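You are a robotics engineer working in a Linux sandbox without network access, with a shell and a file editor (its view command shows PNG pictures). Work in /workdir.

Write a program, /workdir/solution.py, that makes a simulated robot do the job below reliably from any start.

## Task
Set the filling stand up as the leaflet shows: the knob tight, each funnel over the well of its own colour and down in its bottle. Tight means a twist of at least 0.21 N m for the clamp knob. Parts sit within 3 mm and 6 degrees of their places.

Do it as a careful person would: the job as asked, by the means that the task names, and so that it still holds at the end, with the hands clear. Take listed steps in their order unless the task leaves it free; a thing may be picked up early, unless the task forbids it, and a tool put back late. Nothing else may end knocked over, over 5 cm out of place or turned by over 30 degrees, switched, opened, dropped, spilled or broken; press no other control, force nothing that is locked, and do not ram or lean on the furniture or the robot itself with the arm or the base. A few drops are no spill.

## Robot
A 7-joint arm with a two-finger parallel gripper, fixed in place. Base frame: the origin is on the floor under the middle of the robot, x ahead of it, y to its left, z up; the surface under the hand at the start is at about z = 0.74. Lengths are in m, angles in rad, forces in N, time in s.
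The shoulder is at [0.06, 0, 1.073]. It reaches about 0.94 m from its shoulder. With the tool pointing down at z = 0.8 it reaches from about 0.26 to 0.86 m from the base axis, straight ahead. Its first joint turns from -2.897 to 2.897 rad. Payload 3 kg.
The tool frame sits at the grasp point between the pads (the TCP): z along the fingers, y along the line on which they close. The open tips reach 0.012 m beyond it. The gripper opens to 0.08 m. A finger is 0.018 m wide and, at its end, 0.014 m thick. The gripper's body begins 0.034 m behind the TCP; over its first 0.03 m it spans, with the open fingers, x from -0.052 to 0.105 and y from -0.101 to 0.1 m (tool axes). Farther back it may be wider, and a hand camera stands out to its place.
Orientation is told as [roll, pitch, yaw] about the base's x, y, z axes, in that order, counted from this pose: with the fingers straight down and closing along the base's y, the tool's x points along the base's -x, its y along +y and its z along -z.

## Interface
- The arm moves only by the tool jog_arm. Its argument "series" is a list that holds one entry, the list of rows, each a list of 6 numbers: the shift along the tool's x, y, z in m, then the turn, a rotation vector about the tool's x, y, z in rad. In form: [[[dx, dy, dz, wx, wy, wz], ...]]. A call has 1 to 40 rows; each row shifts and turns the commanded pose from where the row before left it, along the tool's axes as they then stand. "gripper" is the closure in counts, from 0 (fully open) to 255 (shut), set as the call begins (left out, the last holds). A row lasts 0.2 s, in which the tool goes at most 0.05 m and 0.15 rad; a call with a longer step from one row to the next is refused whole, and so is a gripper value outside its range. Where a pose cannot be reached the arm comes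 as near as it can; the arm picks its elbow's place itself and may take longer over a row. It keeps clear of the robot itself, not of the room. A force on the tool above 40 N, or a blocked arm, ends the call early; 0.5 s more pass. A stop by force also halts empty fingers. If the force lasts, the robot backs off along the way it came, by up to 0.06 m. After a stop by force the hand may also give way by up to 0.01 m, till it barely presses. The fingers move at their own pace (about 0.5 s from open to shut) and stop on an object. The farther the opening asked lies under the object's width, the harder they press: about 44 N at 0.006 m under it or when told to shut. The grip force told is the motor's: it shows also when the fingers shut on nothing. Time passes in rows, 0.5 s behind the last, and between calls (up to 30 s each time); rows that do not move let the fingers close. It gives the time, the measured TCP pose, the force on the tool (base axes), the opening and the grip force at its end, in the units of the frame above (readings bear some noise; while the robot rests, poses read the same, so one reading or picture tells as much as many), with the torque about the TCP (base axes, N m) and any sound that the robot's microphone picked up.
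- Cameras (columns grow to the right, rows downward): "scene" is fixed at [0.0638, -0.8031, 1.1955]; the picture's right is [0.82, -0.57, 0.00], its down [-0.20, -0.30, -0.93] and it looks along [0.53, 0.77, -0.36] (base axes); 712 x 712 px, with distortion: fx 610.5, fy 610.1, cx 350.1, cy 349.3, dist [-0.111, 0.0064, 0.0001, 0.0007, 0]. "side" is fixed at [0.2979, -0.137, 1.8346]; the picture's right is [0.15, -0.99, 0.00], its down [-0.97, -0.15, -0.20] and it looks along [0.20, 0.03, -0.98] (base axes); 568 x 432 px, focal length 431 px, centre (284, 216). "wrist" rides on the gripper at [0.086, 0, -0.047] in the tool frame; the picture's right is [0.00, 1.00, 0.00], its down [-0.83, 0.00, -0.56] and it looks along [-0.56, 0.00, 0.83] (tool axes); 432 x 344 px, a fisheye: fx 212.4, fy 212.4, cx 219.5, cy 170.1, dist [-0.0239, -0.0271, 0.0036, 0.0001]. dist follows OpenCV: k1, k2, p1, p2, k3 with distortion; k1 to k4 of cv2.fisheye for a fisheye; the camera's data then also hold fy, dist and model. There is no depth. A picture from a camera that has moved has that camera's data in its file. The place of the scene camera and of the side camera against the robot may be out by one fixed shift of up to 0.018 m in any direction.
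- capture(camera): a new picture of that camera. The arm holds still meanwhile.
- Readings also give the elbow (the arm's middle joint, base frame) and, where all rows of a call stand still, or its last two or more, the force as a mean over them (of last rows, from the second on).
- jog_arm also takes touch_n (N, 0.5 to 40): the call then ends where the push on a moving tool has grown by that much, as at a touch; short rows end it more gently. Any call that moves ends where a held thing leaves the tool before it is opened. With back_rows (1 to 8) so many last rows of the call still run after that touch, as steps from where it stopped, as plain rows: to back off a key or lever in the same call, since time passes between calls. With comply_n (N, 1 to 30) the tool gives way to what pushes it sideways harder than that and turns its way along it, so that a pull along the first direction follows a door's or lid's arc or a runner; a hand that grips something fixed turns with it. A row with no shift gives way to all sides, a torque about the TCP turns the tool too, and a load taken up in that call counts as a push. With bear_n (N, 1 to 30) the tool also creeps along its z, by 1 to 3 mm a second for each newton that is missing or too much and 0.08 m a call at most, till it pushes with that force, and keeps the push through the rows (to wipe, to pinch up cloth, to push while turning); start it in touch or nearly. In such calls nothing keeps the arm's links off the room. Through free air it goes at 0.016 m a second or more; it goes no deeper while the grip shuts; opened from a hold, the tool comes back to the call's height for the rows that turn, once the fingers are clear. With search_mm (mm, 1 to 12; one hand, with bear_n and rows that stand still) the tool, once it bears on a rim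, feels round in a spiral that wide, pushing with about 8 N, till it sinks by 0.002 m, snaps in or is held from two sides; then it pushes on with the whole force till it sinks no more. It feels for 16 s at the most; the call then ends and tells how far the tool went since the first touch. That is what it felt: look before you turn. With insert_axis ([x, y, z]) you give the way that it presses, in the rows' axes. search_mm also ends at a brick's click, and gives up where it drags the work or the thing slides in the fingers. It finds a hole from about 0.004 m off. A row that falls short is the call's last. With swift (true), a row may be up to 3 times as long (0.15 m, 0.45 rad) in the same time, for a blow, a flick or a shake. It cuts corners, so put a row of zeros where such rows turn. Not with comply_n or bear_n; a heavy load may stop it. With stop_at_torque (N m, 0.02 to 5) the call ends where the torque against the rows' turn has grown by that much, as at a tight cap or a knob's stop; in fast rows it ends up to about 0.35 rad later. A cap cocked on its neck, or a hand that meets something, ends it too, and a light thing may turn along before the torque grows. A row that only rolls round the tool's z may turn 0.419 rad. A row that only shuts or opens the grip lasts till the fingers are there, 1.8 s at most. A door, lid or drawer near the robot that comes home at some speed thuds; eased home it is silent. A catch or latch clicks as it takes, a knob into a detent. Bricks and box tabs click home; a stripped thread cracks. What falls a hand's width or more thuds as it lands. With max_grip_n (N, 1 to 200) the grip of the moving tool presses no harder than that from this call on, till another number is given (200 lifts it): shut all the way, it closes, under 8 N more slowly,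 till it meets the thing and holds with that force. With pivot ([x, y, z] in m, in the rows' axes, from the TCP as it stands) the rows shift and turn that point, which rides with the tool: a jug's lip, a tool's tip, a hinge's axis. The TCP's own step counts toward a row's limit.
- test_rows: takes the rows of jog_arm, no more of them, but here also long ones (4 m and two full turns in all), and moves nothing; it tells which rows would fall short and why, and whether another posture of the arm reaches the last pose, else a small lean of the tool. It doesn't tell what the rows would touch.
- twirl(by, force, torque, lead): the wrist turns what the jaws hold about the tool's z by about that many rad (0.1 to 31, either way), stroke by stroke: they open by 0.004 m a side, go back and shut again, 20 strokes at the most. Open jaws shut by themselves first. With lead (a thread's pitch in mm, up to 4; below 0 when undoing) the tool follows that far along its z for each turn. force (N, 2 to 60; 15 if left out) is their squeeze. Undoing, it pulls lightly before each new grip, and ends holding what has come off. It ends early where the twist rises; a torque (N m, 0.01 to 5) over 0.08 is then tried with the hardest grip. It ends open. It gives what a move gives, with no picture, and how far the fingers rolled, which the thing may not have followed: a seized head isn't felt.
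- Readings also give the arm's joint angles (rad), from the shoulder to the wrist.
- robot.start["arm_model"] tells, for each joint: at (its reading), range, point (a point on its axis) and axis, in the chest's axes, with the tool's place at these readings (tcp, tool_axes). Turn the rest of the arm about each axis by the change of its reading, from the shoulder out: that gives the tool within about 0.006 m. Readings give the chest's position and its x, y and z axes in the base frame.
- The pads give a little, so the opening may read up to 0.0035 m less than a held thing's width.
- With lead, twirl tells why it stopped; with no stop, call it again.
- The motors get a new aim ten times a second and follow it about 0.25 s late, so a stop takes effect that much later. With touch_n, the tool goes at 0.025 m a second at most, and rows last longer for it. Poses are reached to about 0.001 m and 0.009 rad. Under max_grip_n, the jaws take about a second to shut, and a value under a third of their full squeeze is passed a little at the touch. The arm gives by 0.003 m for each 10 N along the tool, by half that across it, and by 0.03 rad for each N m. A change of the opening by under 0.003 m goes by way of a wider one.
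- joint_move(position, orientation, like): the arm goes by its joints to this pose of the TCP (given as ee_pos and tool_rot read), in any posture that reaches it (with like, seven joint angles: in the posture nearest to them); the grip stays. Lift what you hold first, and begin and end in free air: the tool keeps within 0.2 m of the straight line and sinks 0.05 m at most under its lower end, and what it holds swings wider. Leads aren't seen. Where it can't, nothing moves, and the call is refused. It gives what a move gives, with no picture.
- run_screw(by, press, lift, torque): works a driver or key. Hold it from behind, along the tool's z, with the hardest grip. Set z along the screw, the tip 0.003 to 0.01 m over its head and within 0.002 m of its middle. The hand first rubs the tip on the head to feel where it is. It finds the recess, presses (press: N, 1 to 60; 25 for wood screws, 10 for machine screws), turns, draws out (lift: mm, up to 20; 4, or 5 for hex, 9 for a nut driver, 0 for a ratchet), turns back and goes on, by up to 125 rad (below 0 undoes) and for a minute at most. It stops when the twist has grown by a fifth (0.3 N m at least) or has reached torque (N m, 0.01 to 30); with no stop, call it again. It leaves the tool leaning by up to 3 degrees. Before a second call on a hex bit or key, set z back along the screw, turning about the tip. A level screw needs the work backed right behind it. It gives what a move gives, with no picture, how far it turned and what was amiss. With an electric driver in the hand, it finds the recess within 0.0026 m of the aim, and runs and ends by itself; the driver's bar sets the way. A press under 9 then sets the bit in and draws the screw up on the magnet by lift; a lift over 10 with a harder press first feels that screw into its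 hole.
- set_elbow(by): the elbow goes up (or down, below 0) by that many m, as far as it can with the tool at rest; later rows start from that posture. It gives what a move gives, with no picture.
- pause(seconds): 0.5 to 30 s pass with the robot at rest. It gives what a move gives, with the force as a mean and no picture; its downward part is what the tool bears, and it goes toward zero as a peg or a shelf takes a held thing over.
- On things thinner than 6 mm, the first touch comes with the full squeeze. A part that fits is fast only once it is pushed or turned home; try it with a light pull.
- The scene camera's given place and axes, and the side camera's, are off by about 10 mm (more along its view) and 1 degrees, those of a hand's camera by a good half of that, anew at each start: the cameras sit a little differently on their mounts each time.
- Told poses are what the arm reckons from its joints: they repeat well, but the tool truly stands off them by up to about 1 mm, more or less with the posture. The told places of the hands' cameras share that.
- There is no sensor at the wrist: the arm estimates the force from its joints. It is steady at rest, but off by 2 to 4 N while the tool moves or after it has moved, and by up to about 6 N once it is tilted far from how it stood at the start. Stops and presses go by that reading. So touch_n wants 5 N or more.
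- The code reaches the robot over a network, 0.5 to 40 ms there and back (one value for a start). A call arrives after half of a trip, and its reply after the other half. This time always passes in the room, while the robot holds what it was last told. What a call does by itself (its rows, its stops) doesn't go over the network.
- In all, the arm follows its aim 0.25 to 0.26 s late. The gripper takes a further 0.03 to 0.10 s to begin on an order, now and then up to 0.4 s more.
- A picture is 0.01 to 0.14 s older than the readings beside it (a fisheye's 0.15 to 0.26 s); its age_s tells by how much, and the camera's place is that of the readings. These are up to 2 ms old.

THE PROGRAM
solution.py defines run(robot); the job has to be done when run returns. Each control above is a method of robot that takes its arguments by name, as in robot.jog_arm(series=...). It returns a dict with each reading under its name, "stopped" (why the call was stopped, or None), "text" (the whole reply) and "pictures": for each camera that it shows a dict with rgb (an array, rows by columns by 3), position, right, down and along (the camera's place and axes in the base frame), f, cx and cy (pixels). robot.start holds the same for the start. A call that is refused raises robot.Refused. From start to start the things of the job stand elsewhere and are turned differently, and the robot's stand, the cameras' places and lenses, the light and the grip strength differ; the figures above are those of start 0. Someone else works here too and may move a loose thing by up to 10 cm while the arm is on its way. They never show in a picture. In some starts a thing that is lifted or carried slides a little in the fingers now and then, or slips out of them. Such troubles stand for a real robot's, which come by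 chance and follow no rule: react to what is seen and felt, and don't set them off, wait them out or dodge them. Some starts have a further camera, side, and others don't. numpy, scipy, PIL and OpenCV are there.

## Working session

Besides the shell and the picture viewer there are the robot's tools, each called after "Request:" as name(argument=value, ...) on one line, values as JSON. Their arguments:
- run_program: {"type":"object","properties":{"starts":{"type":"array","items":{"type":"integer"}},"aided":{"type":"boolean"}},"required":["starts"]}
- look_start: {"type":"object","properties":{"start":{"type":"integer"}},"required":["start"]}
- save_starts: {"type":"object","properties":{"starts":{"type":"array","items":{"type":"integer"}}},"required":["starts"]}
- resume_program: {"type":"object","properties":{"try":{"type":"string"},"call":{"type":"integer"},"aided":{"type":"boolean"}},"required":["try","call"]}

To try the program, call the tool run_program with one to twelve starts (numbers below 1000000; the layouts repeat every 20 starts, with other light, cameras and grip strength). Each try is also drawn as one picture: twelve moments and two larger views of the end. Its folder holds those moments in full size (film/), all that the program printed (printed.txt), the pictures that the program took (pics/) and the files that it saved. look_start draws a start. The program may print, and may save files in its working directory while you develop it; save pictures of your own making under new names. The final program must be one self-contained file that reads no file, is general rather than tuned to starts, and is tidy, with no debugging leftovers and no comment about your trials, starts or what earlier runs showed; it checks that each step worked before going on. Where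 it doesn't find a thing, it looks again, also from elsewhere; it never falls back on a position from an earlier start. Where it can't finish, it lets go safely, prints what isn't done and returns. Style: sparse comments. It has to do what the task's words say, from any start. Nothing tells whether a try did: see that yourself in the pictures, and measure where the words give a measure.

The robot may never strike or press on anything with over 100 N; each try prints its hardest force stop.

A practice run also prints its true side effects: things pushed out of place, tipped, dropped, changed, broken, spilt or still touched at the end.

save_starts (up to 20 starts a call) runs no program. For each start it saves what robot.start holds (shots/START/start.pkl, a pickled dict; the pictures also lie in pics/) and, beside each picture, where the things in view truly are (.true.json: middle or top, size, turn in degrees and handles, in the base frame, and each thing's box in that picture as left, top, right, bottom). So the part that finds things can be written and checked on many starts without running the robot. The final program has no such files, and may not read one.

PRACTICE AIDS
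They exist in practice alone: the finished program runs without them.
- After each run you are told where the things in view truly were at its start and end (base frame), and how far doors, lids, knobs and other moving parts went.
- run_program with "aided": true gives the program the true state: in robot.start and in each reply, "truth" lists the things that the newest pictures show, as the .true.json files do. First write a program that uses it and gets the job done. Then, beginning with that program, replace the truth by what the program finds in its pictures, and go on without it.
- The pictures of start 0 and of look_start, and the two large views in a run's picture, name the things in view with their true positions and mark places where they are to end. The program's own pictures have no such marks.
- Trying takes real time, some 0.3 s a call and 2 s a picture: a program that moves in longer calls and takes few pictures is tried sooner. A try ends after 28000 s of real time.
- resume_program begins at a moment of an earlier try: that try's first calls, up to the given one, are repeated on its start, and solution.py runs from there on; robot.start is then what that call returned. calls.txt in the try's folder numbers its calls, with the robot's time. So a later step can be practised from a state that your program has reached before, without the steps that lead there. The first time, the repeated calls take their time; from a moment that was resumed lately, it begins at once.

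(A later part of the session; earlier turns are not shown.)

```bash
cd /workdir; ls; wc -l src/*.py; cat mk.sh; ls runs
```

```text
dev.py
ed.py
fake.py
mk.sh
pics
run1.py
run2.py
run3.py
run4.py
runs
sheet.py
shots
solution.py
src
start0
t1.py
t10.py
t11.py
t12.py
t13.py
t14.py
t15.py
t16.py
t17.py
t18.py
t19.py
t2.py
t20.py
t21.py
t22.py
t23.py
t24.py
t25.py
t26.py
t27.py
t3.py
t4.py
t5.py
t6.py
t7.py
t8.py
t9.py
v
  137 src/a_base.py
   59 src/b_view.py
  183 src/c_shape.py
   40 src/d_models.py
  223 src/e_fit.py
   64 src/f_calib.py
   55 src/g_scan.py
  242 src/h_find.py
   61 src/i_scene.py
  289 src/j_plan.py
   73 src/k_arm.py
  213 src/l_look.py
  259 src/m_job.py
   38 src/x_collect.py
   51 src/y_dev.py
 1987 total
#!/bin/sh
cd /workdir; cat src/[a-w]_*.py src/y_dev.py > solution.py; python3 -c "import ast;ast.parse(open('solution.py').read())"; wc -l solution.py
002_start17
003_start0
004_start17
005_start0
005_start1
005_start2
005_start3
005_start4
005_start5
005_start6
005_start7
005_start8
005_start9
006_start10
006_start11
006_start12
006_start13
006_start14
006_start15
006_start16
006_start17
006_start18
006_start19
007_start0
008_start6
009_start6
010_start6
011_start6
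012_start6
013_start5
013_start6
```

```bash
cd /workdir; cat src/a_base.py src/b_view.py src/c_shape.py src/d_models.py
```

```text
import copy

import cv2
import numpy as np
from scipy import ndimage
from scipy.spatial.transform import Rotation

UP = np.array([0.0, 0.0, 1.0])
TOOL_DOWN = np.diag([-1.0, 1.0, -1.0])


def norm(v):
    return np.linalg.norm(v, axis=-1)


def unit(v):
    v = np.asarray(v, float)
    return v / np.maximum(norm(v), 1e-12)[..., None]


def rot(vec):
    return Rotation.from_rotvec(vec).as_matrix()


def rotvec(R):
    return Rotation.from_matrix(R).as_rotvec()


def rot_z(a):
    return rot(np.multiply.outer(a, UP))


def wrap(a, period=2 * np.pi):
    return (a + period / 2) % period - period / 2


def frame(R=None, p=(0, 0, 0)):
    R = np.eye(3) if R is None else np.asarray(R, float)
    p = np.asarray(p, float)
    T = np.zeros(np.broadcast_shapes(R.shape[:-2], p.shape[:-1]) + (4, 4))
    T[..., :3, :3], T[..., :3, 3], T[..., 3, 3] = R, p, 1
    return T


def inv(T):
    Rt = np.swapaxes(T[..., :3, :3], -1, -2)
    return frame(Rt, -(Rt @ T[..., :3, 3:])[..., 0])


def apply(T, P):
    return P @ np.swapaxes(T[..., :3, :3], -1, -2) + T[..., None, :3, 3]


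def shifted(T, d):
    T = T.copy()
    T[..., :3, 3] += d
    return T


def turn_between(a, b):
    axis = np.cross(a, b)
    if norm(axis) < 1e-9:
        return np.eye(3)
    return rot(unit(axis) * np.arctan2(norm(axis), np.dot(a, b)))


def axis_frame(axis, p):
    return frame(turn_between(UP, unit(axis)), p)


def blend(A, B, s):
    s = np.asarray(s, float)
    w = rotvec(A[:3, :3].T @ B[:3, :3])
    return frame(A[:3, :3] @ rot(np.multiply.outer(s, w)), A[:3, 3] + np.multiply.outer(s, B[:3, 3] - A[:3, 3]))


def gap(A, B):
    return norm(A[:3, 3] - B[:3, 3]), norm(rotvec(A[:3, :3].T @ B[:3, :3]))


class Kinematics:
    def __init__(self, start):
        m = start["arm_model"]
        chest = frame(np.array(start["chest axes"]).T, start["chest position"])
        self.q0 = np.array(m["at"])
        self.lo, self.hi = np.array(m["range"]).T
        self.point = apply(chest, np.array(m["point"]))
        self.axis = unit(np.array(m["axis"]) @ chest[:3, :3].T)
        self.tool = chest @ frame(rot(rotvec(np.array(m["tool_axes"]).T)), m["tcp"])
        self.skew = np.array([np.cross(a, np.eye(3)).T for a in self.axis])
        self.shoulder = self.point[0]

    def chain(self, q):
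        d = np.asarray(q) - self.q0
        T, out = np.eye(4), []
        for i, K in enumerate(self.skew):
            s, c = np.sin(d[..., i, None, None]), np.cos(d[..., i, None, None])
            R = np.eye(3) + s * K + (1 - c) * (K @ K)
            T = T @ frame(R, self.point[i] - R @ self.point[i])
            out.append(T)
        return out

    def fk(self, q):
        return self.chain(q)[-1] @ self.tool

    def jacobian(self, q):
        chain = self.chain(q)
        T = chain[-1] @ self.tool
        cols = []
        for C, p, a in zip(chain, self.point, self.axis):
            w = C[..., :3, :3] @ a
            arm = T[..., :3, 3] - C[..., :3, :3] @ p - C[..., :3, 3]
            cols.append(np.concatenate([np.cross(w, arm), 0.25 * w], -1))
        return T, np.stack(cols, -1)

    def ik(self, T, q, margin=0.05, steps=40):
        q = np.array(np.broadcast_to(q, (len(T), 7)))
        lo, hi = self.lo + margin, self.hi - margin
        live, ok = np.arange(len(T)), np.zeros(len(T), bool)
        for _ in range(steps):
            now, J = self.jacobian(q[live])
            w = rotvec(T[live, :3, :3] @ np.swapaxes(now[:, :3, :3], 1, 2))
            e = np.concatenate([T[live, :3, 3] - now[:, :3, 3], 0.25 * w], 1)
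            done = norm(e) < 3e-4
            ok[live[done]] = True
            live, J, e = live[~done], J[~done], e[~done]
            if not len(live):
                break
            damp = (1e-4 + 0.05 * norm(e) ** 2)[:, None, None] * np.eye(6)
            for _ in range(2):
                Jt = np.swapaxes(J, 1, 2)
                dq = (Jt @ np.linalg.solve(J @ Jt + damp, e[..., None]))[..., 0]
                stuck = ((q[live] <= lo) & (dq < 0)) | ((q[live] >= hi) & (dq > 0))
                J = J * ~stuck[:, None]
            dq /= np.maximum(1, np.abs(dq).max(1) / 0.5)[:, None]
            q[live] = np.clip(q[live] + dq, lo, hi)
        return q, ok


class View:
    """One picture with its camera; `mount` is the correction of the camera's told pose."""

    def __init__(self, pic, mount=None):
        self.rgb = np.asarray(pic["rgb"])
        self.h, self.w = self.rgb.shape[:2]
        axes = np.array([pic["right"], pic["down"], pic["along"]], float).T
        self.told = frame(rot(rotvec(axes)), pic["position"])
        self.f = np.array([pic["f"], pic.get("fy", pic["f"])], float)
        self.c = np.array([pic["cx"], pic["cy"]], float)
        self.fisheye = pic.get("model") == "fisheye"
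        self.k = np.zeros(5)
        dist = np.ravel(pic.get("dist", []))
        self.k[:len(dist)] = dist[:5]
        self.remount(np.eye(4) if mount is None else mount)

    def remount(self, mount):
        self.pose = self.told @ mount
        self.eye = self.pose[:3, 3]

    def lens(self, X):
        k, z = self.k, X[..., 2]
        if self.fisheye:
            r = np.maximum(np.hypot(X[..., 0], X[..., 1]), 1e-9)
            t = np.arctan2(r, z)
            ahead = t < 1.2
            t2 = np.minimum(t, 1.3) ** 2
            xy = X[..., :2] * (t * (1 + t2 * (k[0] + t2 * (k[1] + t2 * (k[2] + t2 * k[3])))) / r)[..., None]
        else:
            x, y = np.moveaxis(X[..., :2] / np.maximum(z, 1e-6)[..., None], -1, 0)
            r2 = np.minimum(x * x + y * y, 1.6)
            ahead = (z > 0) & (r2 < 1.6)
            s = 1 + r2 * (k[0] + r2 * (k[1] + r2 * k[4]))
            xy = np.stack([x * s + 2 * k[2] * x * y + k[3] * (r2 + 2 * x * x),
                           y * s + 2 * k[3] * x * y + k[2] * (r2 + 2 * y * y)], -1)
        return np.where(ahead[..., None], xy * self.f + self.c, -1e4)

    def project(self, P):
        return self.lens((P - self.eye) @ self.pose[:3, :3])

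    def rays(self, uv):
        uv = np.asarray(uv, float)
        xy = (uv - self.c) / self.f
        if self.fisheye:
            r = np.maximum(norm(xy), 1e-9)
            grid = np.linspace(0, 1.3, 400)
            t = np.interp(r, grid * (1 + sum(self.k[i] * grid ** (2 * i + 2) for i in range(4))), grid)
            d = np.concatenate([xy * (np.sin(t) / r)[..., None], np.cos(t)[..., None]], -1)
        else:
            d = np.concatenate([xy, np.ones_like(xy[..., :1])], -1)
            for _ in range(8):
                d[..., :2] += np.clip((uv - self.lens(d)) / self.f, -0.2, 0.2)
        return unit(d) @ self.pose[:3, :3].T

    def on_level(self, uv, z):
        d = self.rays(uv)
        return self.eye + d * ((z - self.eye[2]) / np.minimum(d[..., 2], -1e-3))[..., None]


def segment(a, b, step):
    a, b = np.array(a, float), np.array(b, float)
    n = int(norm(b - a) / step + 0.7) or 1
    s = (np.arange(n)[:, None] + 0.5) / n
    return a + s * (b - a), np.tile(unit(b - a), (n, 1))


def circle(r, z, step, x=0.0):
    n = max(10, int(round(2 * np.pi * r / step)))
    a = 2 * np.pi * (np.arange(n) + 0.5) / n
    c, s = np.cos(a), np.sin(a)
    return np.c_[x + r * c, r * s, np.full(n, z)], np.c_[-s, c, np.zeros(n)]


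def join(curves):
    curves = list(curves) + [(np.zeros((0, 3)),) * 2]
    return tuple(np.concatenate(c) for c in zip(*curves))


class Block:
    """A box, with round holes (x, radius) along its z."""

    def __init__(self, size, at, turn=(0, 0, 0), holes=(), step=0.004):
        self.hi = np.array(size) / 2
        self.lo, self.pose, self.holes, self.step = -self.hi, frame(rot(turn), at), holes, step
        curves = []
        for k in range(3):
            for signs in ((1, 1, 1), (1, 1, -1), (1, -1, 1), (1, -1, -1)):
                a = np.roll(signs, k) * self.hi
                curves.append(segment(a, a - 2 * self.hi * np.eye(3)[k], step))
        curves += [circle(r, z, step / 2, x) for x, r in holes for z in (self.lo[2], self.hi[2])]
        self.creases = join(curves)

    def sdf(self, P):
        q = np.abs(P) - self.hi
        d = norm(np.maximum(q, 0)) + np.minimum(q.max(-1), 0)
        for x, r in self.holes:
            d = np.maximum(d, r - np.hypot(P[..., 0] - x, P[..., 1]))
        return d

    def edges(self, eye):
        return self.creases

    def skin(self, step):
        ticks = [np.linspace(-h, h, int(np.ceil(2 * h / step)) + 1) for h in self.hi]
        P = np.stack(np.meshgrid(*ticks), -1).reshape(-1, 3)
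        return P[np.abs(self.sdf(P)) < 1e-6]


class Lathe:
    """A turned solid: outer and inner profiles (r, z, sharp) in mm, each from the foot up."""

    CELL, PAD = 0.0004, 0.02

    def __init__(self, outer, inner=(), at=(0, 0, 0), step=0.003):
        nodes = np.array(list(outer) + list(inner)[::-1], float)
        self.outer, self.pose, self.step = nodes[:len(outer), :2] / 1000, frame(None, at), step
        self.creases = join(circle(r / 1000, z / 1000, step) for r, z, sharp in nodes if sharp)
        poly = nodes[:, :2] / 1000
        if not inner:
            poly = np.vstack([poly, poly[::-1] * [-1, 1]])
        self.radius = poly[:, 0].max()
        self.lo = np.array([-self.radius, -self.radius, poly[:, 1].min()])
        self.hi = np.array([self.radius, self.radius, poly[:, 1].max()])
        self.corner = np.array([self.radius + self.PAD, self.hi[2] + self.PAD])
        G = np.stack(np.meshgrid(np.arange(0, self.corner[0] + self.CELL, self.CELL),
                                 np.arange(self.lo[2] - self.PAD, self.corner[1] + self.CELL, self.CELL),
                                 indexing="ij"), -1)
        d, inside = np.inf, False
        for a, b in zip(poly, np.roll(poly, -1, 0)):
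            e = b - a + 1e-12
            s = np.clip((G - a) @ e / (e @ e), 0, 1)
            d = np.minimum(d, norm(G - a - s[..., None] * e))
            inside ^= ((a[1] > G[..., 1]) != (b[1] > G[..., 1])) & (G[..., 0] < a[0] + (G[..., 1] - a[1]) * e[0] / e[1])
        self.table = np.where(inside, -d, d)

    def sdf(self, P):
        r, z = np.hypot(P[..., 0], P[..., 1]), P[..., 2]
        rc, zc = np.minimum(r, self.corner[0]), np.clip(z, self.lo[2] - self.PAD, self.corner[1])
        i, j = (rc / self.CELL + 0.5).astype(int), ((zc - self.lo[2] + self.PAD) / self.CELL + 0.5).astype(int)
        return self.table[i, j] + np.hypot(r - rc, z - zc)

    def edges(self, eye):
        return join([self.creases, self.sides(eye)])

    def sides(self, eye):
        curves, far, way = [], np.hypot(*eye[:2]), np.arctan2(eye[1], eye[0])
        for (r0, z0), (r1, z1) in zip(self.outer, self.outer[1:]):
            if z1 - z0 < 0.002:
                continue
            c = (r0 + (r1 - r0) * (eye[2] - z0) / (z1 - z0)) / max(far, 1e-6)
            for sign in (-1, 1) if abs(c) < 1 else ():
                a = way + sign * np.arccos(c)
                u = np.array([np.cos(a), np.sin(a), 0])
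                curves.append(segment(r0 * u + z0 * UP, r1 * u + z1 * UP, self.step))
        return join(curves)

    def skin(self, step):
        along = np.r_[0, np.cumsum(norm(np.diff(self.outer, axis=0)))]
        s = np.linspace(0, along[-1], int(np.ceil(along[-1] / step)) + 1)
        return join(circle(r, z, step) for r, z in zip(*(np.interp(s, along, c) for c in self.outer.T)))[0]


class Glass(Lathe):
    """A clear turned solid. Only its contour shows."""

    def __init__(self, outer):
        super().__init__(outer)
        slopes = np.diff(self.outer, axis=0)
        faces = np.vstack([(0, -1), slopes[:, ::-1] * [1, -1], (0, 1)])
        rings = []
        for (r, z), (a, b), (c, d) in zip(self.outer, faces, faces[1:]):
            P, D = circle(r, z, self.step)
            out = np.cross(D, UP)
            rings += [(P, D, a * out + b * UP, c * out + d * UP)] * int(a * d > b * c)
        self.rings = [np.concatenate(column) for column in zip(*rings)]

    def edges(self, eye):
        P, D, below, above = self.rings
        below, above = (((eye - P) * n).sum(1) > 0 for n in (below, above))
        turning = below != above
        return join([(P[turning], D[turning]), self.sides(eye)])


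class Shape:
    def __init__(self, *parts):
        self.parts, self.clear = parts, isinstance(parts[0], Glass)
        self.inverse = [inv(p.pose) for p in parts]
        corners = np.concatenate([apply(p.pose, np.where(np.indices((2, 2, 2)).reshape(3, -1).T, p.lo, p.hi))
                                  for p in parts])
        self.lo, self.hi = corners.min(0), corners.max(0)
        self.middle, self.reach = (self.lo + self.hi) / 2, norm(self.hi - self.lo) / 2

    def sdf(self, P):
        return np.min([p.sdf(apply(I, P)) for p, I in zip(self.parts, self.inverse)], 0)

    def skin(self, step):
        return np.concatenate([apply(p.pose, p.skin(step)) for p in self.parts])

    def hides(self, eye, P, slack=-0.0005):
        hidden = np.zeros(len(P), bool)
        if self.clear:
            return hidden
        for part, I in zip(self.parts, self.inverse):
            Q = apply(I, P)
            ray = apply(I, eye[None]) - Q + 1e-12
            a, b = (part.lo - slack - Q) / ray, (part.hi + slack - Q) / ray
            t0, t1 = np.maximum(np.minimum(a, b).max(1), 0), np.minimum(np.maximum(a, b).min(1), 1)
            k = np.flatnonzero((t1 > t0) & ~hidden)
            if len(k):
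                t = t0[k, None] + (t1 - t0)[k, None] * np.linspace(0.01, 0.99, 28)
                hidden[k] = part.sdf(Q[k, None] + t[..., None] * ray[k, None]).min(1) < slack
        return hidden

    def edges(self, eye):
        curves = []
        for part, I in zip(self.parts, self.inverse):
            P, D = part.edges(apply(I, eye[None])[0])
            curves.append((apply(part.pose, P), D @ part.pose[:3, :3].T))
        P, D = join(curves)
        keep = ~self.hides(eye, P)
        return P[keep], D[keep]


class Body:
    def __init__(self, name, shape, pose, score=0.0, tint=0.0):
        self.name, self.shape, self.pose, self.score, self.tint = name, shape, pose, score, tint

    @property
    def middle(self):
        return apply(self.pose, self.shape.middle[None])[0]

    def at(self, pose, score=None):
        return Body(self.name, self.shape, pose, self.score if score is None else score, self.tint)

    def sdf(self, P):
        return self.shape.sdf(apply(inv(self.pose), P))

    def hides(self, eye, P, slack=-0.0005):
        I = inv(self.pose)
        return self.shape.hides(apply(I, eye[None])[0], apply(I, P), slack)


def tube(inner, outer, foot, top, x, y=0.0):
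    return Lathe([(outer, foot, 1), (outer, top, 1)], [(inner, foot, 1), (inner, top, 1)], (x, y, 0))


def peg(radius, foot, top, x):
    return Lathe([(radius, foot, 0), (radius, top, 1)], at=(x, 0, 0), step=0.002)


def hand_shape(opening):
    parts = [Block((0.042, 0.206, 0.08), (0, 0, -0.074))]
    for s in (-1, 1):
        parts += [Block((0.018, 0.014, 0.021), (0, s * (opening / 2 + 0.007), 0.0015)),
                  Block((0.021, 0.022, 0.03), (0, s * (opening / 2 + 0.016), -0.02))]
    return Shape(*parts)


WELL_X, PLATE, POST, STUD, BOARD = 0.068, 0.012, 0.186, 0.211, 0.008
STAND = Shape(Block((0.21, 0.124, PLATE), (0, 0, PLATE / 2)),
              Block((0.049, 0.0155, POST - PLATE), (0, 0, (POST + PLATE) / 2), step=0.003),
              tube(26.2, 30.2, 12, 30, -WELL_X), tube(26.2, 30.2, 12, 30, WELL_X),
              peg(3.6, 186, 211, 0), peg(2.6, 186, 197, -0.017), peg(2.6, 186, 197, 0.017))
BRIDGE = Shape(Block((0.196, 0.052, 0.01), (0, 0, 0.005),
                     holes=[(-WELL_X, 0.02), (WELL_X, 0.02), (0, 0.004), (-0.017, 0.003), (0.017, 0.003)]))
BOTTLE = Shape(Glass([(21.7, 0, 1), (24.5, 5, 0), (24.5, 108.5, 0), (18.9, 121.3, 0), (12.9, 128, 0), (12.9, 154, 1)]))
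FUNNEL = Shape(Lathe([(4.8, 0, 1), (5.5, 28.5, 0), (18.6, 44.4, 0), (18.6, 50.5, 0), (29, 50.5, 1), (29, 80, 1)],
                     [(3, 0, 0), (4, 31, 0), (15, 46, 0), (15, 54.7, 1), (26, 54.7, 1), (26, 80, 1)]))
CUP = Shape(Lathe([(18, 0, 0), (24.8, 6, 0), (24.8, 19, 0), (29.3, 19, 0), (29.3, 20.5, 1), (27.3, 20.5, 0), (27.3, 33, 1)],
                  [(0, 0, 0), (0, 3, 0), (22, 3, 0), (23.7, 33, 1)]))
KNOB = Shape(Lathe([(7.3, 0, 1), (7.3, 6, 0), (15.9, 6, 1), (15.9, 18, 1)], [(3.7, 0, 1), (3.7, 18, 1)], step=0.002))
RING_BOARD = Shape(Block((0.22, 0.24, BOARD), (0, 0, BOARD / 2), step=0.008),
                   tube(27.6, 31, 8, 22, -0.0543, 0.049), tube(27.6, 31, 8, 22, 0.0543, 0.049),
                   Block((0.008, 0.06, 0.012), (-0.036, -0.075, 0.014)),
                   Block((0.008, 0.06, 0.012), (0.036, -0.075, 0.014)))
TUBE_BOARD = Shape(Block((0.22, 0.24, BOARD), (0, 0, BOARD / 2), step=0.008),
                   tube(20.2, 24.3, 8, 64, -0.055, 0.0795), tube(20.2, 24.3, 8, 64, 0.055, 0.0795))
LEAN, SHEET = np.radians(30), 0.305
LEAFLET = Shape(Block((0.42, 0.003, SHEET), (0, 0.0015 + SHEET / 2 * np.sin(LEAN), SHEET / 2 * np.cos(LEAN)),
                      (-LEAN, 0, 0), step=0.012))
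```

```bash
cd /workdir; cat src/e_fit.py src/f_calib.py src/g_scan.py
```

```text
def sample(image, uv, mode=cv2.INTER_LINEAR):
    flat = np.asarray(uv, np.float32).reshape(-1, 2)
    n = len(flat)
    maps = np.resize(flat, (n // 1024 + 1, 1024, 2)) if n else np.zeros((1, 1, 2), np.float32)
    out = cv2.remap(image, maps, None, mode, borderMode=cv2.BORDER_CONSTANT)
    return out.reshape((-1,) + image.shape[2:])[:n].reshape(uv.shape[:-1] + image.shape[2:])


def blur(image, sigma):
    return cv2.GaussianBlur(image, (0, 0), sigma)


def gradient(image):
    return [cv2.Sobel(image, cv2.CV_32F, 1 - k, k, scale=1 / 8) for k in (0, 1)]


def probe(n):
    """What an edge with the normal n looks like in a picture's field."""
    return np.stack([n[..., 0] ** 2 - n[..., 1] ** 2, 2 * n[..., 0] * n[..., 1]], -1)


class Picture(View):
    """A view made ready for finding edges; `hand` is the gripper as it stood."""

    def __init__(self, pic, mount, hand):
        super().__init__(pic, mount)
        self.hand, self.fields = hand, {}
        self.log = blur(np.log(self.rgb.astype(np.float32) + 25), 0.6)
        y, x = np.mgrid[:self.h, :self.w]
        lit = (x > 2) & (y > 2) & (x < self.w - 3) & (y < self.h - 3)
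        if self.fisheye:
            lit &= np.hypot(x - self.c[0], y - self.c[1]) < self.f[0] - 4
        self.lit = self.free = lit.astype(np.uint8)
        self.grain = float(np.sqrt(np.median(sum(g * g for g in gradient(self.log)).mean(2)[lit])))

    def contrast(self):
        """Edge direction as a doubled-angle vector, near unit length on a plain edge."""
        gx, gy = gradient(self.log)
        flow = blur(np.dstack([(gx * gx - gy * gy).mean(2), (2 * gx * gy).mean(2), (gx * gx + gy * gy).mean(2)]), 0.7)
        return flow[..., :2] / (flow[..., 2:] + (2 * self.grain + 0.006) ** 2)

    def shimmer(self):
        """The same for the faint, thin edges of glass, measured against the texture around them."""
        tones = np.dstack([self.log.mean(2), 2.5 * (self.log[..., 2] - self.log[..., 0])])
        gx, gy = (g - 0.8 * blur(g, 2) for g in gradient(tones))
        energy = (gx * gx + gy * gy).sum(2) + 1e-7
        flow = np.dstack([(gx * gx - gy * gy).sum(2), (2 * gx * gy).sum(2)])
        flow /= (energy + 4 * np.exp(blur(np.log(energy), 6)) + 100 * energy * blur(energy, 1))[..., None]
        return 2.5 * (flow - 0.9 * blur(flow, 3.5))

    def spots(self, bright):
        """For each pixel, how far off the nearest white highlight is, or the nearest dark dot on grey."""
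        if (bright, "spots") not in self.fields:
            if bright:
                white = blur(self.rgb.min(2).astype(np.float32), 0.6)
                marked = white > np.maximum(cv2.morphologyEx(white, cv2.MORPH_OPEN, np.ones((17, 17))) + 55, 160)
            else:
                ring = (np.abs(np.hypot(*np.mgrid[-4:5, -4:5]) - 4) < 0.5).astype(np.uint8)
                grey = self.log.mean(2)
                marked = (cv2.erode(grey, ring) > grey + 0.12) & (blur(np.ptp(self.log, axis=2), 2) < 0.27)
            marked = marked * cv2.erode(self.free, np.ones((3, 3)))
            self.fields[bright, "spots"] = np.minimum(cv2.distanceTransform(1 - marked, cv2.DIST_L2, 3), 500)
        return self.fields[bright, "spots"]

    def field(self, clear, sigma=0):
        if (clear, sigma) not in self.fields:
            self.fields[clear, sigma] = blur(self.field(clear), sigma) if sigma else \
                ((self.shimmer() if clear else self.contrast()) * self.free[..., None]).astype(np.float32)
        return self.fields[clear, sigma]

    def fresh(self, hand=None):
        """A copy on which things that are already explained can be blotted out."""
        twin = copy.copy(self)
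        twin.hand, twin.free, twin.fields = hand or self.hand, self.lit.copy(), {}
        twin.cover(twin.hand)
        return twin

    def cover(self, body):
        uv = np.stack(np.meshgrid(np.arange(1, self.w + 1, 3), np.arange(1, self.h + 1, 3)), -1)
        far = self.eye + self.rays(uv).reshape(-1, 3) * (norm(body.middle - self.eye) + body.shape.reach)
        hidden = body.hides(self.eye, far, 0.002).reshape(uv.shape[:2]).astype(np.uint8)
        self.free[cv2.dilate(np.kron(hidden, np.ones((3, 3), np.uint8)), np.ones((3, 3)))[:self.h, :self.w] > 0] = 0
        self.fields = {}

    def wipe(self, body):
        P, D = self.outline(body)
        ends = np.stack([self.project(P + s * D) for s in (-0.0045, 0.0045)], 1)
        cv2.polylines(self.free, np.round(ends[(ends > -100).all((1, 2))]).astype(np.int32), False, 0, 4)
        self.fields = {}

    def canvas(self, clear):
        """The field with even streaks taken out, and beside it where it can be trusted."""
        if (clear, "canvas") not in self.fields:
            free, flow = self.free.astype(np.float32)[..., None], self.field(clear)
            self.fields[clear, "canvas"] = blur(np.dstack([flow - 0.7 * blur(flow, 5) * free, free]), 0.8)
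        return self.fields[clear, "canvas"]

    def sees(self, P, others=()):
        seen = sample(self.lit, self.project(P), cv2.INTER_NEAREST) > 0
        for body, slack in [(self.hand, 0.002)] + [(b, 0.001) for b in others]:
            k = np.flatnonzero(seen)
            if len(k):
                seen[k] = ~body.hides(self.eye, P[k], slack)
        return seen

    def outline(self, body, others=()):
        P, D = body.shape.edges(apply(inv(body.pose), self.eye[None])[0])
        P, D = apply(body.pose, P), D @ body.pose[:3, :3].T
        keep = self.sees(P, others) & (norm(np.cross(D, unit(P - self.eye))) > 0.3)
        return P[keep], D[keep]

    def across(self, P, D):
        uv = self.project(P)
        t = unit(self.project(P + 0.0003 * D) - uv)
        return uv, t[..., ::-1] * [-1, 1]

    def response(self, P, D, clear=False, sigma=0):
        uv, n = self.across(P, D)
        return (sample(self.field(clear, sigma), uv) * probe(n)).sum(-1)

    def nearest_edge(self, uv, n, spread, clear):
        s = np.arange(-8, 8.01, 0.5)
        along = n[:, None, None, ::-1] * [-1, 1] * np.array([-1.2, 0, 1.2])[:, None]
        line = uv[:, None, None] + s[:, None, None] * n[:, None, None] + along
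        if clear:
            g, noise = np.maximum((sample(self.field(True), line).mean(2) * probe(n)[:, None]).sum(2), 0), 0.5
        else:
            g = (np.gradient(sample(self.log, line, cv2.INTER_CUBIC).mean(2), 0.5, axis=1) ** 2).mean(2)
            g, noise = np.sqrt(g), 2 * self.grain + 0.01
        g = np.sqrt(ndimage.gaussian_filter1d(g * g, 0.6, axis=1))
        a, b, c = g[:, :-2], g[:, 1:-1], g[:, 2:]
        strength = b * b / (b * b + noise ** 2) * ((b > a) & (b >= c))
        at = s[1:-1] + 0.25 * (a - c) / np.minimum(a - 2 * b + c, -1e-9) * (strength > 0)
        k = np.argmax(strength * b ** 0.3 * np.exp(-0.5 * (at / spread) ** 2), 1)
        rows = np.arange(len(uv))
        return at[rows, k], strength[rows, k] * sample(self.free, uv, cv2.INTER_NEAREST)


def nudge(pose, pivot, twist):
    """The pose turned about `pivot` and shifted, by twists (shift, rotation vector) in the base axes."""
    R = rot(twist[..., 3:])
    return frame(R, pivot - R @ pivot + twist[..., :3]) @ pose


def freedom(shift, turn=(0, 0, 0), axes=np.eye(3)):
    """The twists by which a pose is uncertain, one row for each way."""
    rows = [np.r_[s * a, 0, 0, 0] for s, a in zip(shift, axes.T) if s]
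    return np.array(rows + [np.r_[0, 0, 0, t * a] for t, a in zip(turn, axes.T) if t]).reshape(-1, 6)


def support(body, views, others=()):
    """How well the pictures bear the body's outline out, from about 0 to 1."""
    total, count = 0.0, 30.0
    for v in views:
        P, D = v.outline(body, others)
        if len(P):
            pixels = 0.003 * v.f[0] / max(norm(body.middle - v.eye), 0.2)
            total += pixels * v.response(P, D, body.shape.clear).sum()
            count += pixels * (0.3 + 0.7 * sample(v.free, v.project(P), cv2.INTER_NEAREST)).sum()
    return total / count


def shown(body, views, others=()):
    """The share of the body's outline that the pictures can show."""
    whole = sum(len(body.shape.edges(apply(inv(body.pose), v.eye[None])[0])[0]) for v in views)
    return sum(len(v.outline(body, others)[0]) for v in views) / (whole + 1)


def search(body, views, ways, others=(), tries=400, rounds=5, points=260):
    """Random search, narrowing round by round, for the pose whose outline lies on edges."""
    rng = np.random.default_rng(0)
    mean, cov, pivot = np.zeros(len(ways)), np.eye(len(ways)), body.middle
    best = body
    for turn in range(rounds):
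        x = rng.multivariate_normal(mean, cov, tries * (2 if turn == 0 else 1))
        x[0] = mean
        moves = nudge(np.eye(4), pivot, x @ ways)
        back = moves @ body.pose @ inv(best.pose)
        curves = [(v,) + v.outline(best, others) for v in views]
        stride = max(1, sum(len(c[1]) for c in curves) // points)
        score = -0.003 * (x * x).sum(1)
        total = max(1, sum(len(c[1][::stride]) for c in curves))
        spread = np.sqrt(np.diag(cov)) @ np.abs(ways)
        for v, P, D in curves:
            if len(P):
                pixels = (spread[:3].max() + 0.5 * spread[3:].max() * body.shape.reach) * v.f[0] / norm(pivot - v.eye)
                sigma = 2.0 if pixels > 7 else 1.0 if pixels > 2.5 else 0
                turned = D[::stride] @ np.swapaxes(back[:, :3, :3], 1, 2)
                score += v.response(apply(back, P[::stride]), turned, body.shape.clear, sigma).sum(1) / total
        order = np.argsort(-score)[:tries // 16]
        mean = x[order[0]] if turn < 2 else x[order[:8]].mean(0)
        d = x[order] - mean
        cov = 0.7 * d.T @ d / len(d) + 0.08 * cov
        best = body.at(nudge(body.pose, pivot, mean @ ways))
    return best


def pull(body, view, ways, others, spread):
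    """Normal equations for the steps along the ways that bring the outline onto the nearest edges."""
    P, D = view.outline(body, others)
    if len(P) < 5:
        return np.zeros((len(ways), len(ways) + 1))
    uv, n = view.across(P, D)
    off, strength = view.nearest_edge(uv, n, spread, body.shape.clear)
    flow = ways[:, None, :3] + np.cross(ways[:, None, 3:], P - body.middle)
    J = ((view.project(P + 0.01 * flow) - uv) * n).sum(-1) / 0.01
    return J * strength / (1 + (off / (0.7 * spread)) ** 2) ** 2 @ np.c_[J.T, off]


def refine(body, views, ways, others=(), spreads=(2.5, 1.8, 1.2, 1.0, 0.8)):
    x, start, pivot = np.zeros(len(ways)), body.pose, body.middle
    for spread in spreads:
        N = 2 * np.c_[np.eye(len(ways)), -x] + sum(pull(body, v, ways, others, spread) for v in views)
        x = x + 1.2 * np.linalg.solve(N[:, :-1], N[:, -1])
        body = body.at(nudge(start, pivot, x @ ways))
    body.score = support(body, views, others)
    return body


def fit(body, views, ways, others=(), **effort):
    return refine(search(body, views, ways, others, **effort), views, ways, others)


def match_views(views):
    """Rays (camera axes) of the features that two pictures share, with the pictures' numbers."""
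    sift, found, rows = cv2.SIFT_create(1200, contrastThreshold=0.012, enable_precise_upscale=True), [], []
    for v in views:
        grey = cv2.resize(cv2.cvtColor(v.rgb, cv2.COLOR_RGB2GRAY), None, fx=1.5, fy=1.5, interpolation=cv2.INTER_CUBIC)
        keys, marks = sift.detectAndCompute(grey, cv2.resize(v.lit, grey.shape[::-1]))
        uv = (np.array([k.pt for k in keys]).reshape(-1, 2) + 0.5) / 1.5 - 0.5
        found.append((uv, np.sqrt(marks / marks.sum(1, keepdims=True)) if len(keys) > 10 else None))
    for i, j in zip(*np.triu_indices(len(views), 1)):
        (a, da), (b, db) = found[i], found[j]
        if da is None or db is None or not 0.04 < norm(views[i].eye - views[j].eye) < 0.6:
            continue
        d = np.sqrt(np.maximum(2 - 2 * da @ db.T, 0))
        k, two = d.argmin(1), np.partition(d, 1, axis=1)[:, :2]
        good = (two[:, 0] < 0.78 * two[:, 1]) & (d.argmin(0)[k] == np.arange(len(k))) & (norm(a - b[k]) > 4)
        rays = [views[n].rays(uv[good]) @ views[n].pose[:3, :3] for n, uv in ((i, a), (j, b[k]))]
        rows.append(np.column_stack([np.full((good.sum(), 2), (i, j))] + rays))
    rows = np.concatenate(rows + [np.zeros((0, 8))])
    return rows[:, :2].astype(int).T, np.stack([rows[:, 2:5], rows[:, 5:]])


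def calibrate(views):
    """The wrist camera's true place on its mount, from the way the pictures overlap, and the points in them."""
    pairs, rays = match_views(views)
    told = np.array([v.told for v in views])

    def cross(x):
        poses = (told @ frame(rot(x[3:]), x[:3]))[pairs]
        (a, b), (p, q) = (poses[..., :3, :3] @ rays[..., None])[..., 0], poses[..., :3, 3]
        na, nb, n = np.cross(q - p, a), np.cross(q - p, b), np.cross(a, b)
        miss = views[0].f[0] * (na * b).sum(1) / np.hypot(norm(na), norm(nb))
        depth = (nb * n).sum(1) / np.maximum((n * n).sum(1), 1e-9)
        return miss, p + depth[:, None] * a, (depth > 0.08) & (depth < 1.0) & (norm(n) > 0.1)

    x, prior = np.zeros(6), np.diag(1 / np.array([0.01, 0.01, 0.015, 0.015, 0.015, 0.015]) ** 2)
    for spread in (6, 5, 4, 3, 2, 1.5, 1, 1, 0.7, 0.5, 0.5, 0.5, 0.5):
        miss, points, near = cross(x)
        J = np.stack([(cross(x + d)[0] - miss) / 1e-6 for d in 1e-6 * np.eye(6)], 1)
        w = near / (1 + (miss / spread) ** 2) ** 2 / spread ** 2
        H = J.T @ (w[:, None] * J) + prior
        x -= np.linalg.solve(H, J.T @ (w * miss) + prior @ x)
    return frame(rot(x[3:]), x[:3]), points[near & (np.abs(miss) < 0.8)]


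def trim(mount, sightings):
    """Trims the mount, and the places of bodies whose heights are known, till their views agree."""
    slip, sway = freedom((0.003, 0.003, 0), (0, 0, 0.02)), ((0.002,) * 3, (0.003,) * 3)
    for spread in (3, 2.5, 2, 1.5, 1.2, 1, 1, 0.8):
        N = np.eye(6 + 3 * len(sightings), 7 + 3 * len(sightings))
        for i, (body, views) in enumerate(sightings):
            k = np.r_[:6, 6 + 3 * i:9 + 3 * i]
            for v in facing(views, body.middle, 10):
                own = freedom(*sway, v.pose[:3, :3])
                own[:, :3] += np.cross(own[:, 3:], body.middle - v.eye)
                N[np.ix_(k, np.r_[k, -1])] += pull(body, v, np.vstack([-own, slip]), (), spread)
        x = 1.3 * np.linalg.solve(N[:, :-1], N[:, -1])
        mount = mount @ nudge(np.eye(4), np.zeros(3), x[:6] @ freedom(*sway))
        for (body, views), step in zip(sightings, x[6:].reshape(-1, 3)):
            body.pose = nudge(body.pose, body.middle, step @ slip)
            for v in views:
                v.remount(mount)
    return mount


def quadratic(xy):
    x, y = xy.T
    return np.array([np.ones_like(x), x, y, x * x, x * y, y * y])


class Tile:
    """A square of level shifts, over which the picture of a point is taken to move quadratically."""

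    def __init__(self, half, cells):
        ticks = (np.arange(cells) + 0.5) * 2 / cells - 1
        knots, grid = (np.stack(np.meshgrid(t, t), -1).reshape(-1, 2) for t in (np.array([-0.85, 0, 0.85]), ticks))
        self.blend = (np.linalg.pinv(quadratic(knots)) @ quadratic(grid)).astype(np.float32)
        self.half, self.knots, self.shifts = half, *(np.c_[a * half, np.zeros(len(a))] for a in (knots, grid))

    def scan(self, body, views, points=64):
        total, count, eyes = 0.0, 0.0, inv(body.pose)
        for v in views:
            P, D = body.shape.edges(apply(eyes, v.eye[None])[0])
            k = np.linspace(0, len(P) - 1, points).astype(int)
            P, D = apply(body.pose, P[k]), D[k] @ body.pose[:3, :3].T
            uv, n = v.across(P[:, None] + self.knots, D[:, None])
            good = (uv > -1e3).all((1, 2)) & (norm(np.cross(D, unit(P - v.eye))) > 0.3)
            if good.sum() > 4:
                terms = np.concatenate([uv, probe(n)], -1)[good].astype(np.float32)
                x, y, c, s = np.moveaxis(terms, -1, 0) @ self.blend
                f = cv2.remap(v.canvas(body.shape.clear), x, y, cv2.INTER_LINEAR)
                weight = 1 / norm(body.middle - v.eye) ** 2 / points
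                total = total + weight * (f[..., 0] * c + f[..., 1] * s).sum(0)
                count = count + weight * f[..., 2].sum(0)
        nearest = max([1 / norm(body.middle - v.eye) ** 2 for v in views] + [1])
        return total / (count + 0.5 * nearest) * np.ones(len(self.shifts))


def facing(views, point, most):
    """The nearest views that show the point."""
    seen = [v for v in views if norm(point - v.eye) < 0.7 and norm(v.project(point) - v.c) < 0.95 * v.f[0]]
    return sorted(seen, key=lambda v: norm(point - v.eye) + 0.001 * norm(v.project(point) - v.c))[:most]


def candidates(bodies, views, centres, tile, most, eyes=5):
    """The best few places, apart from each other, for any of the bodies (given at the origin)."""
    rows = []
    for centre in centres:
        near = facing(views, centre + bodies[0].middle * UP, eyes)
        if near:
            scores = np.array([tile.scan(b.at(shifted(b.pose, centre)), near) for b in bodies])
            best, which = scores.max(0), scores.argmax(0)
            rows += [(best[k], which[k], centre + tile.shifts[k]) for k in np.argsort(-best)[:40] if best[k] > 0.03]
    found = []
    for score, k, place in sorted(rows, key=lambda r: -r[0]):
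        if len(found) < most and all(norm(place[:2] - f.middle[:2]) > 0.03 for f in found):
            found.append(Body(bodies[k].name, bodies[k].shape, shifted(bodies[k].pose, place), score))
    return found
```

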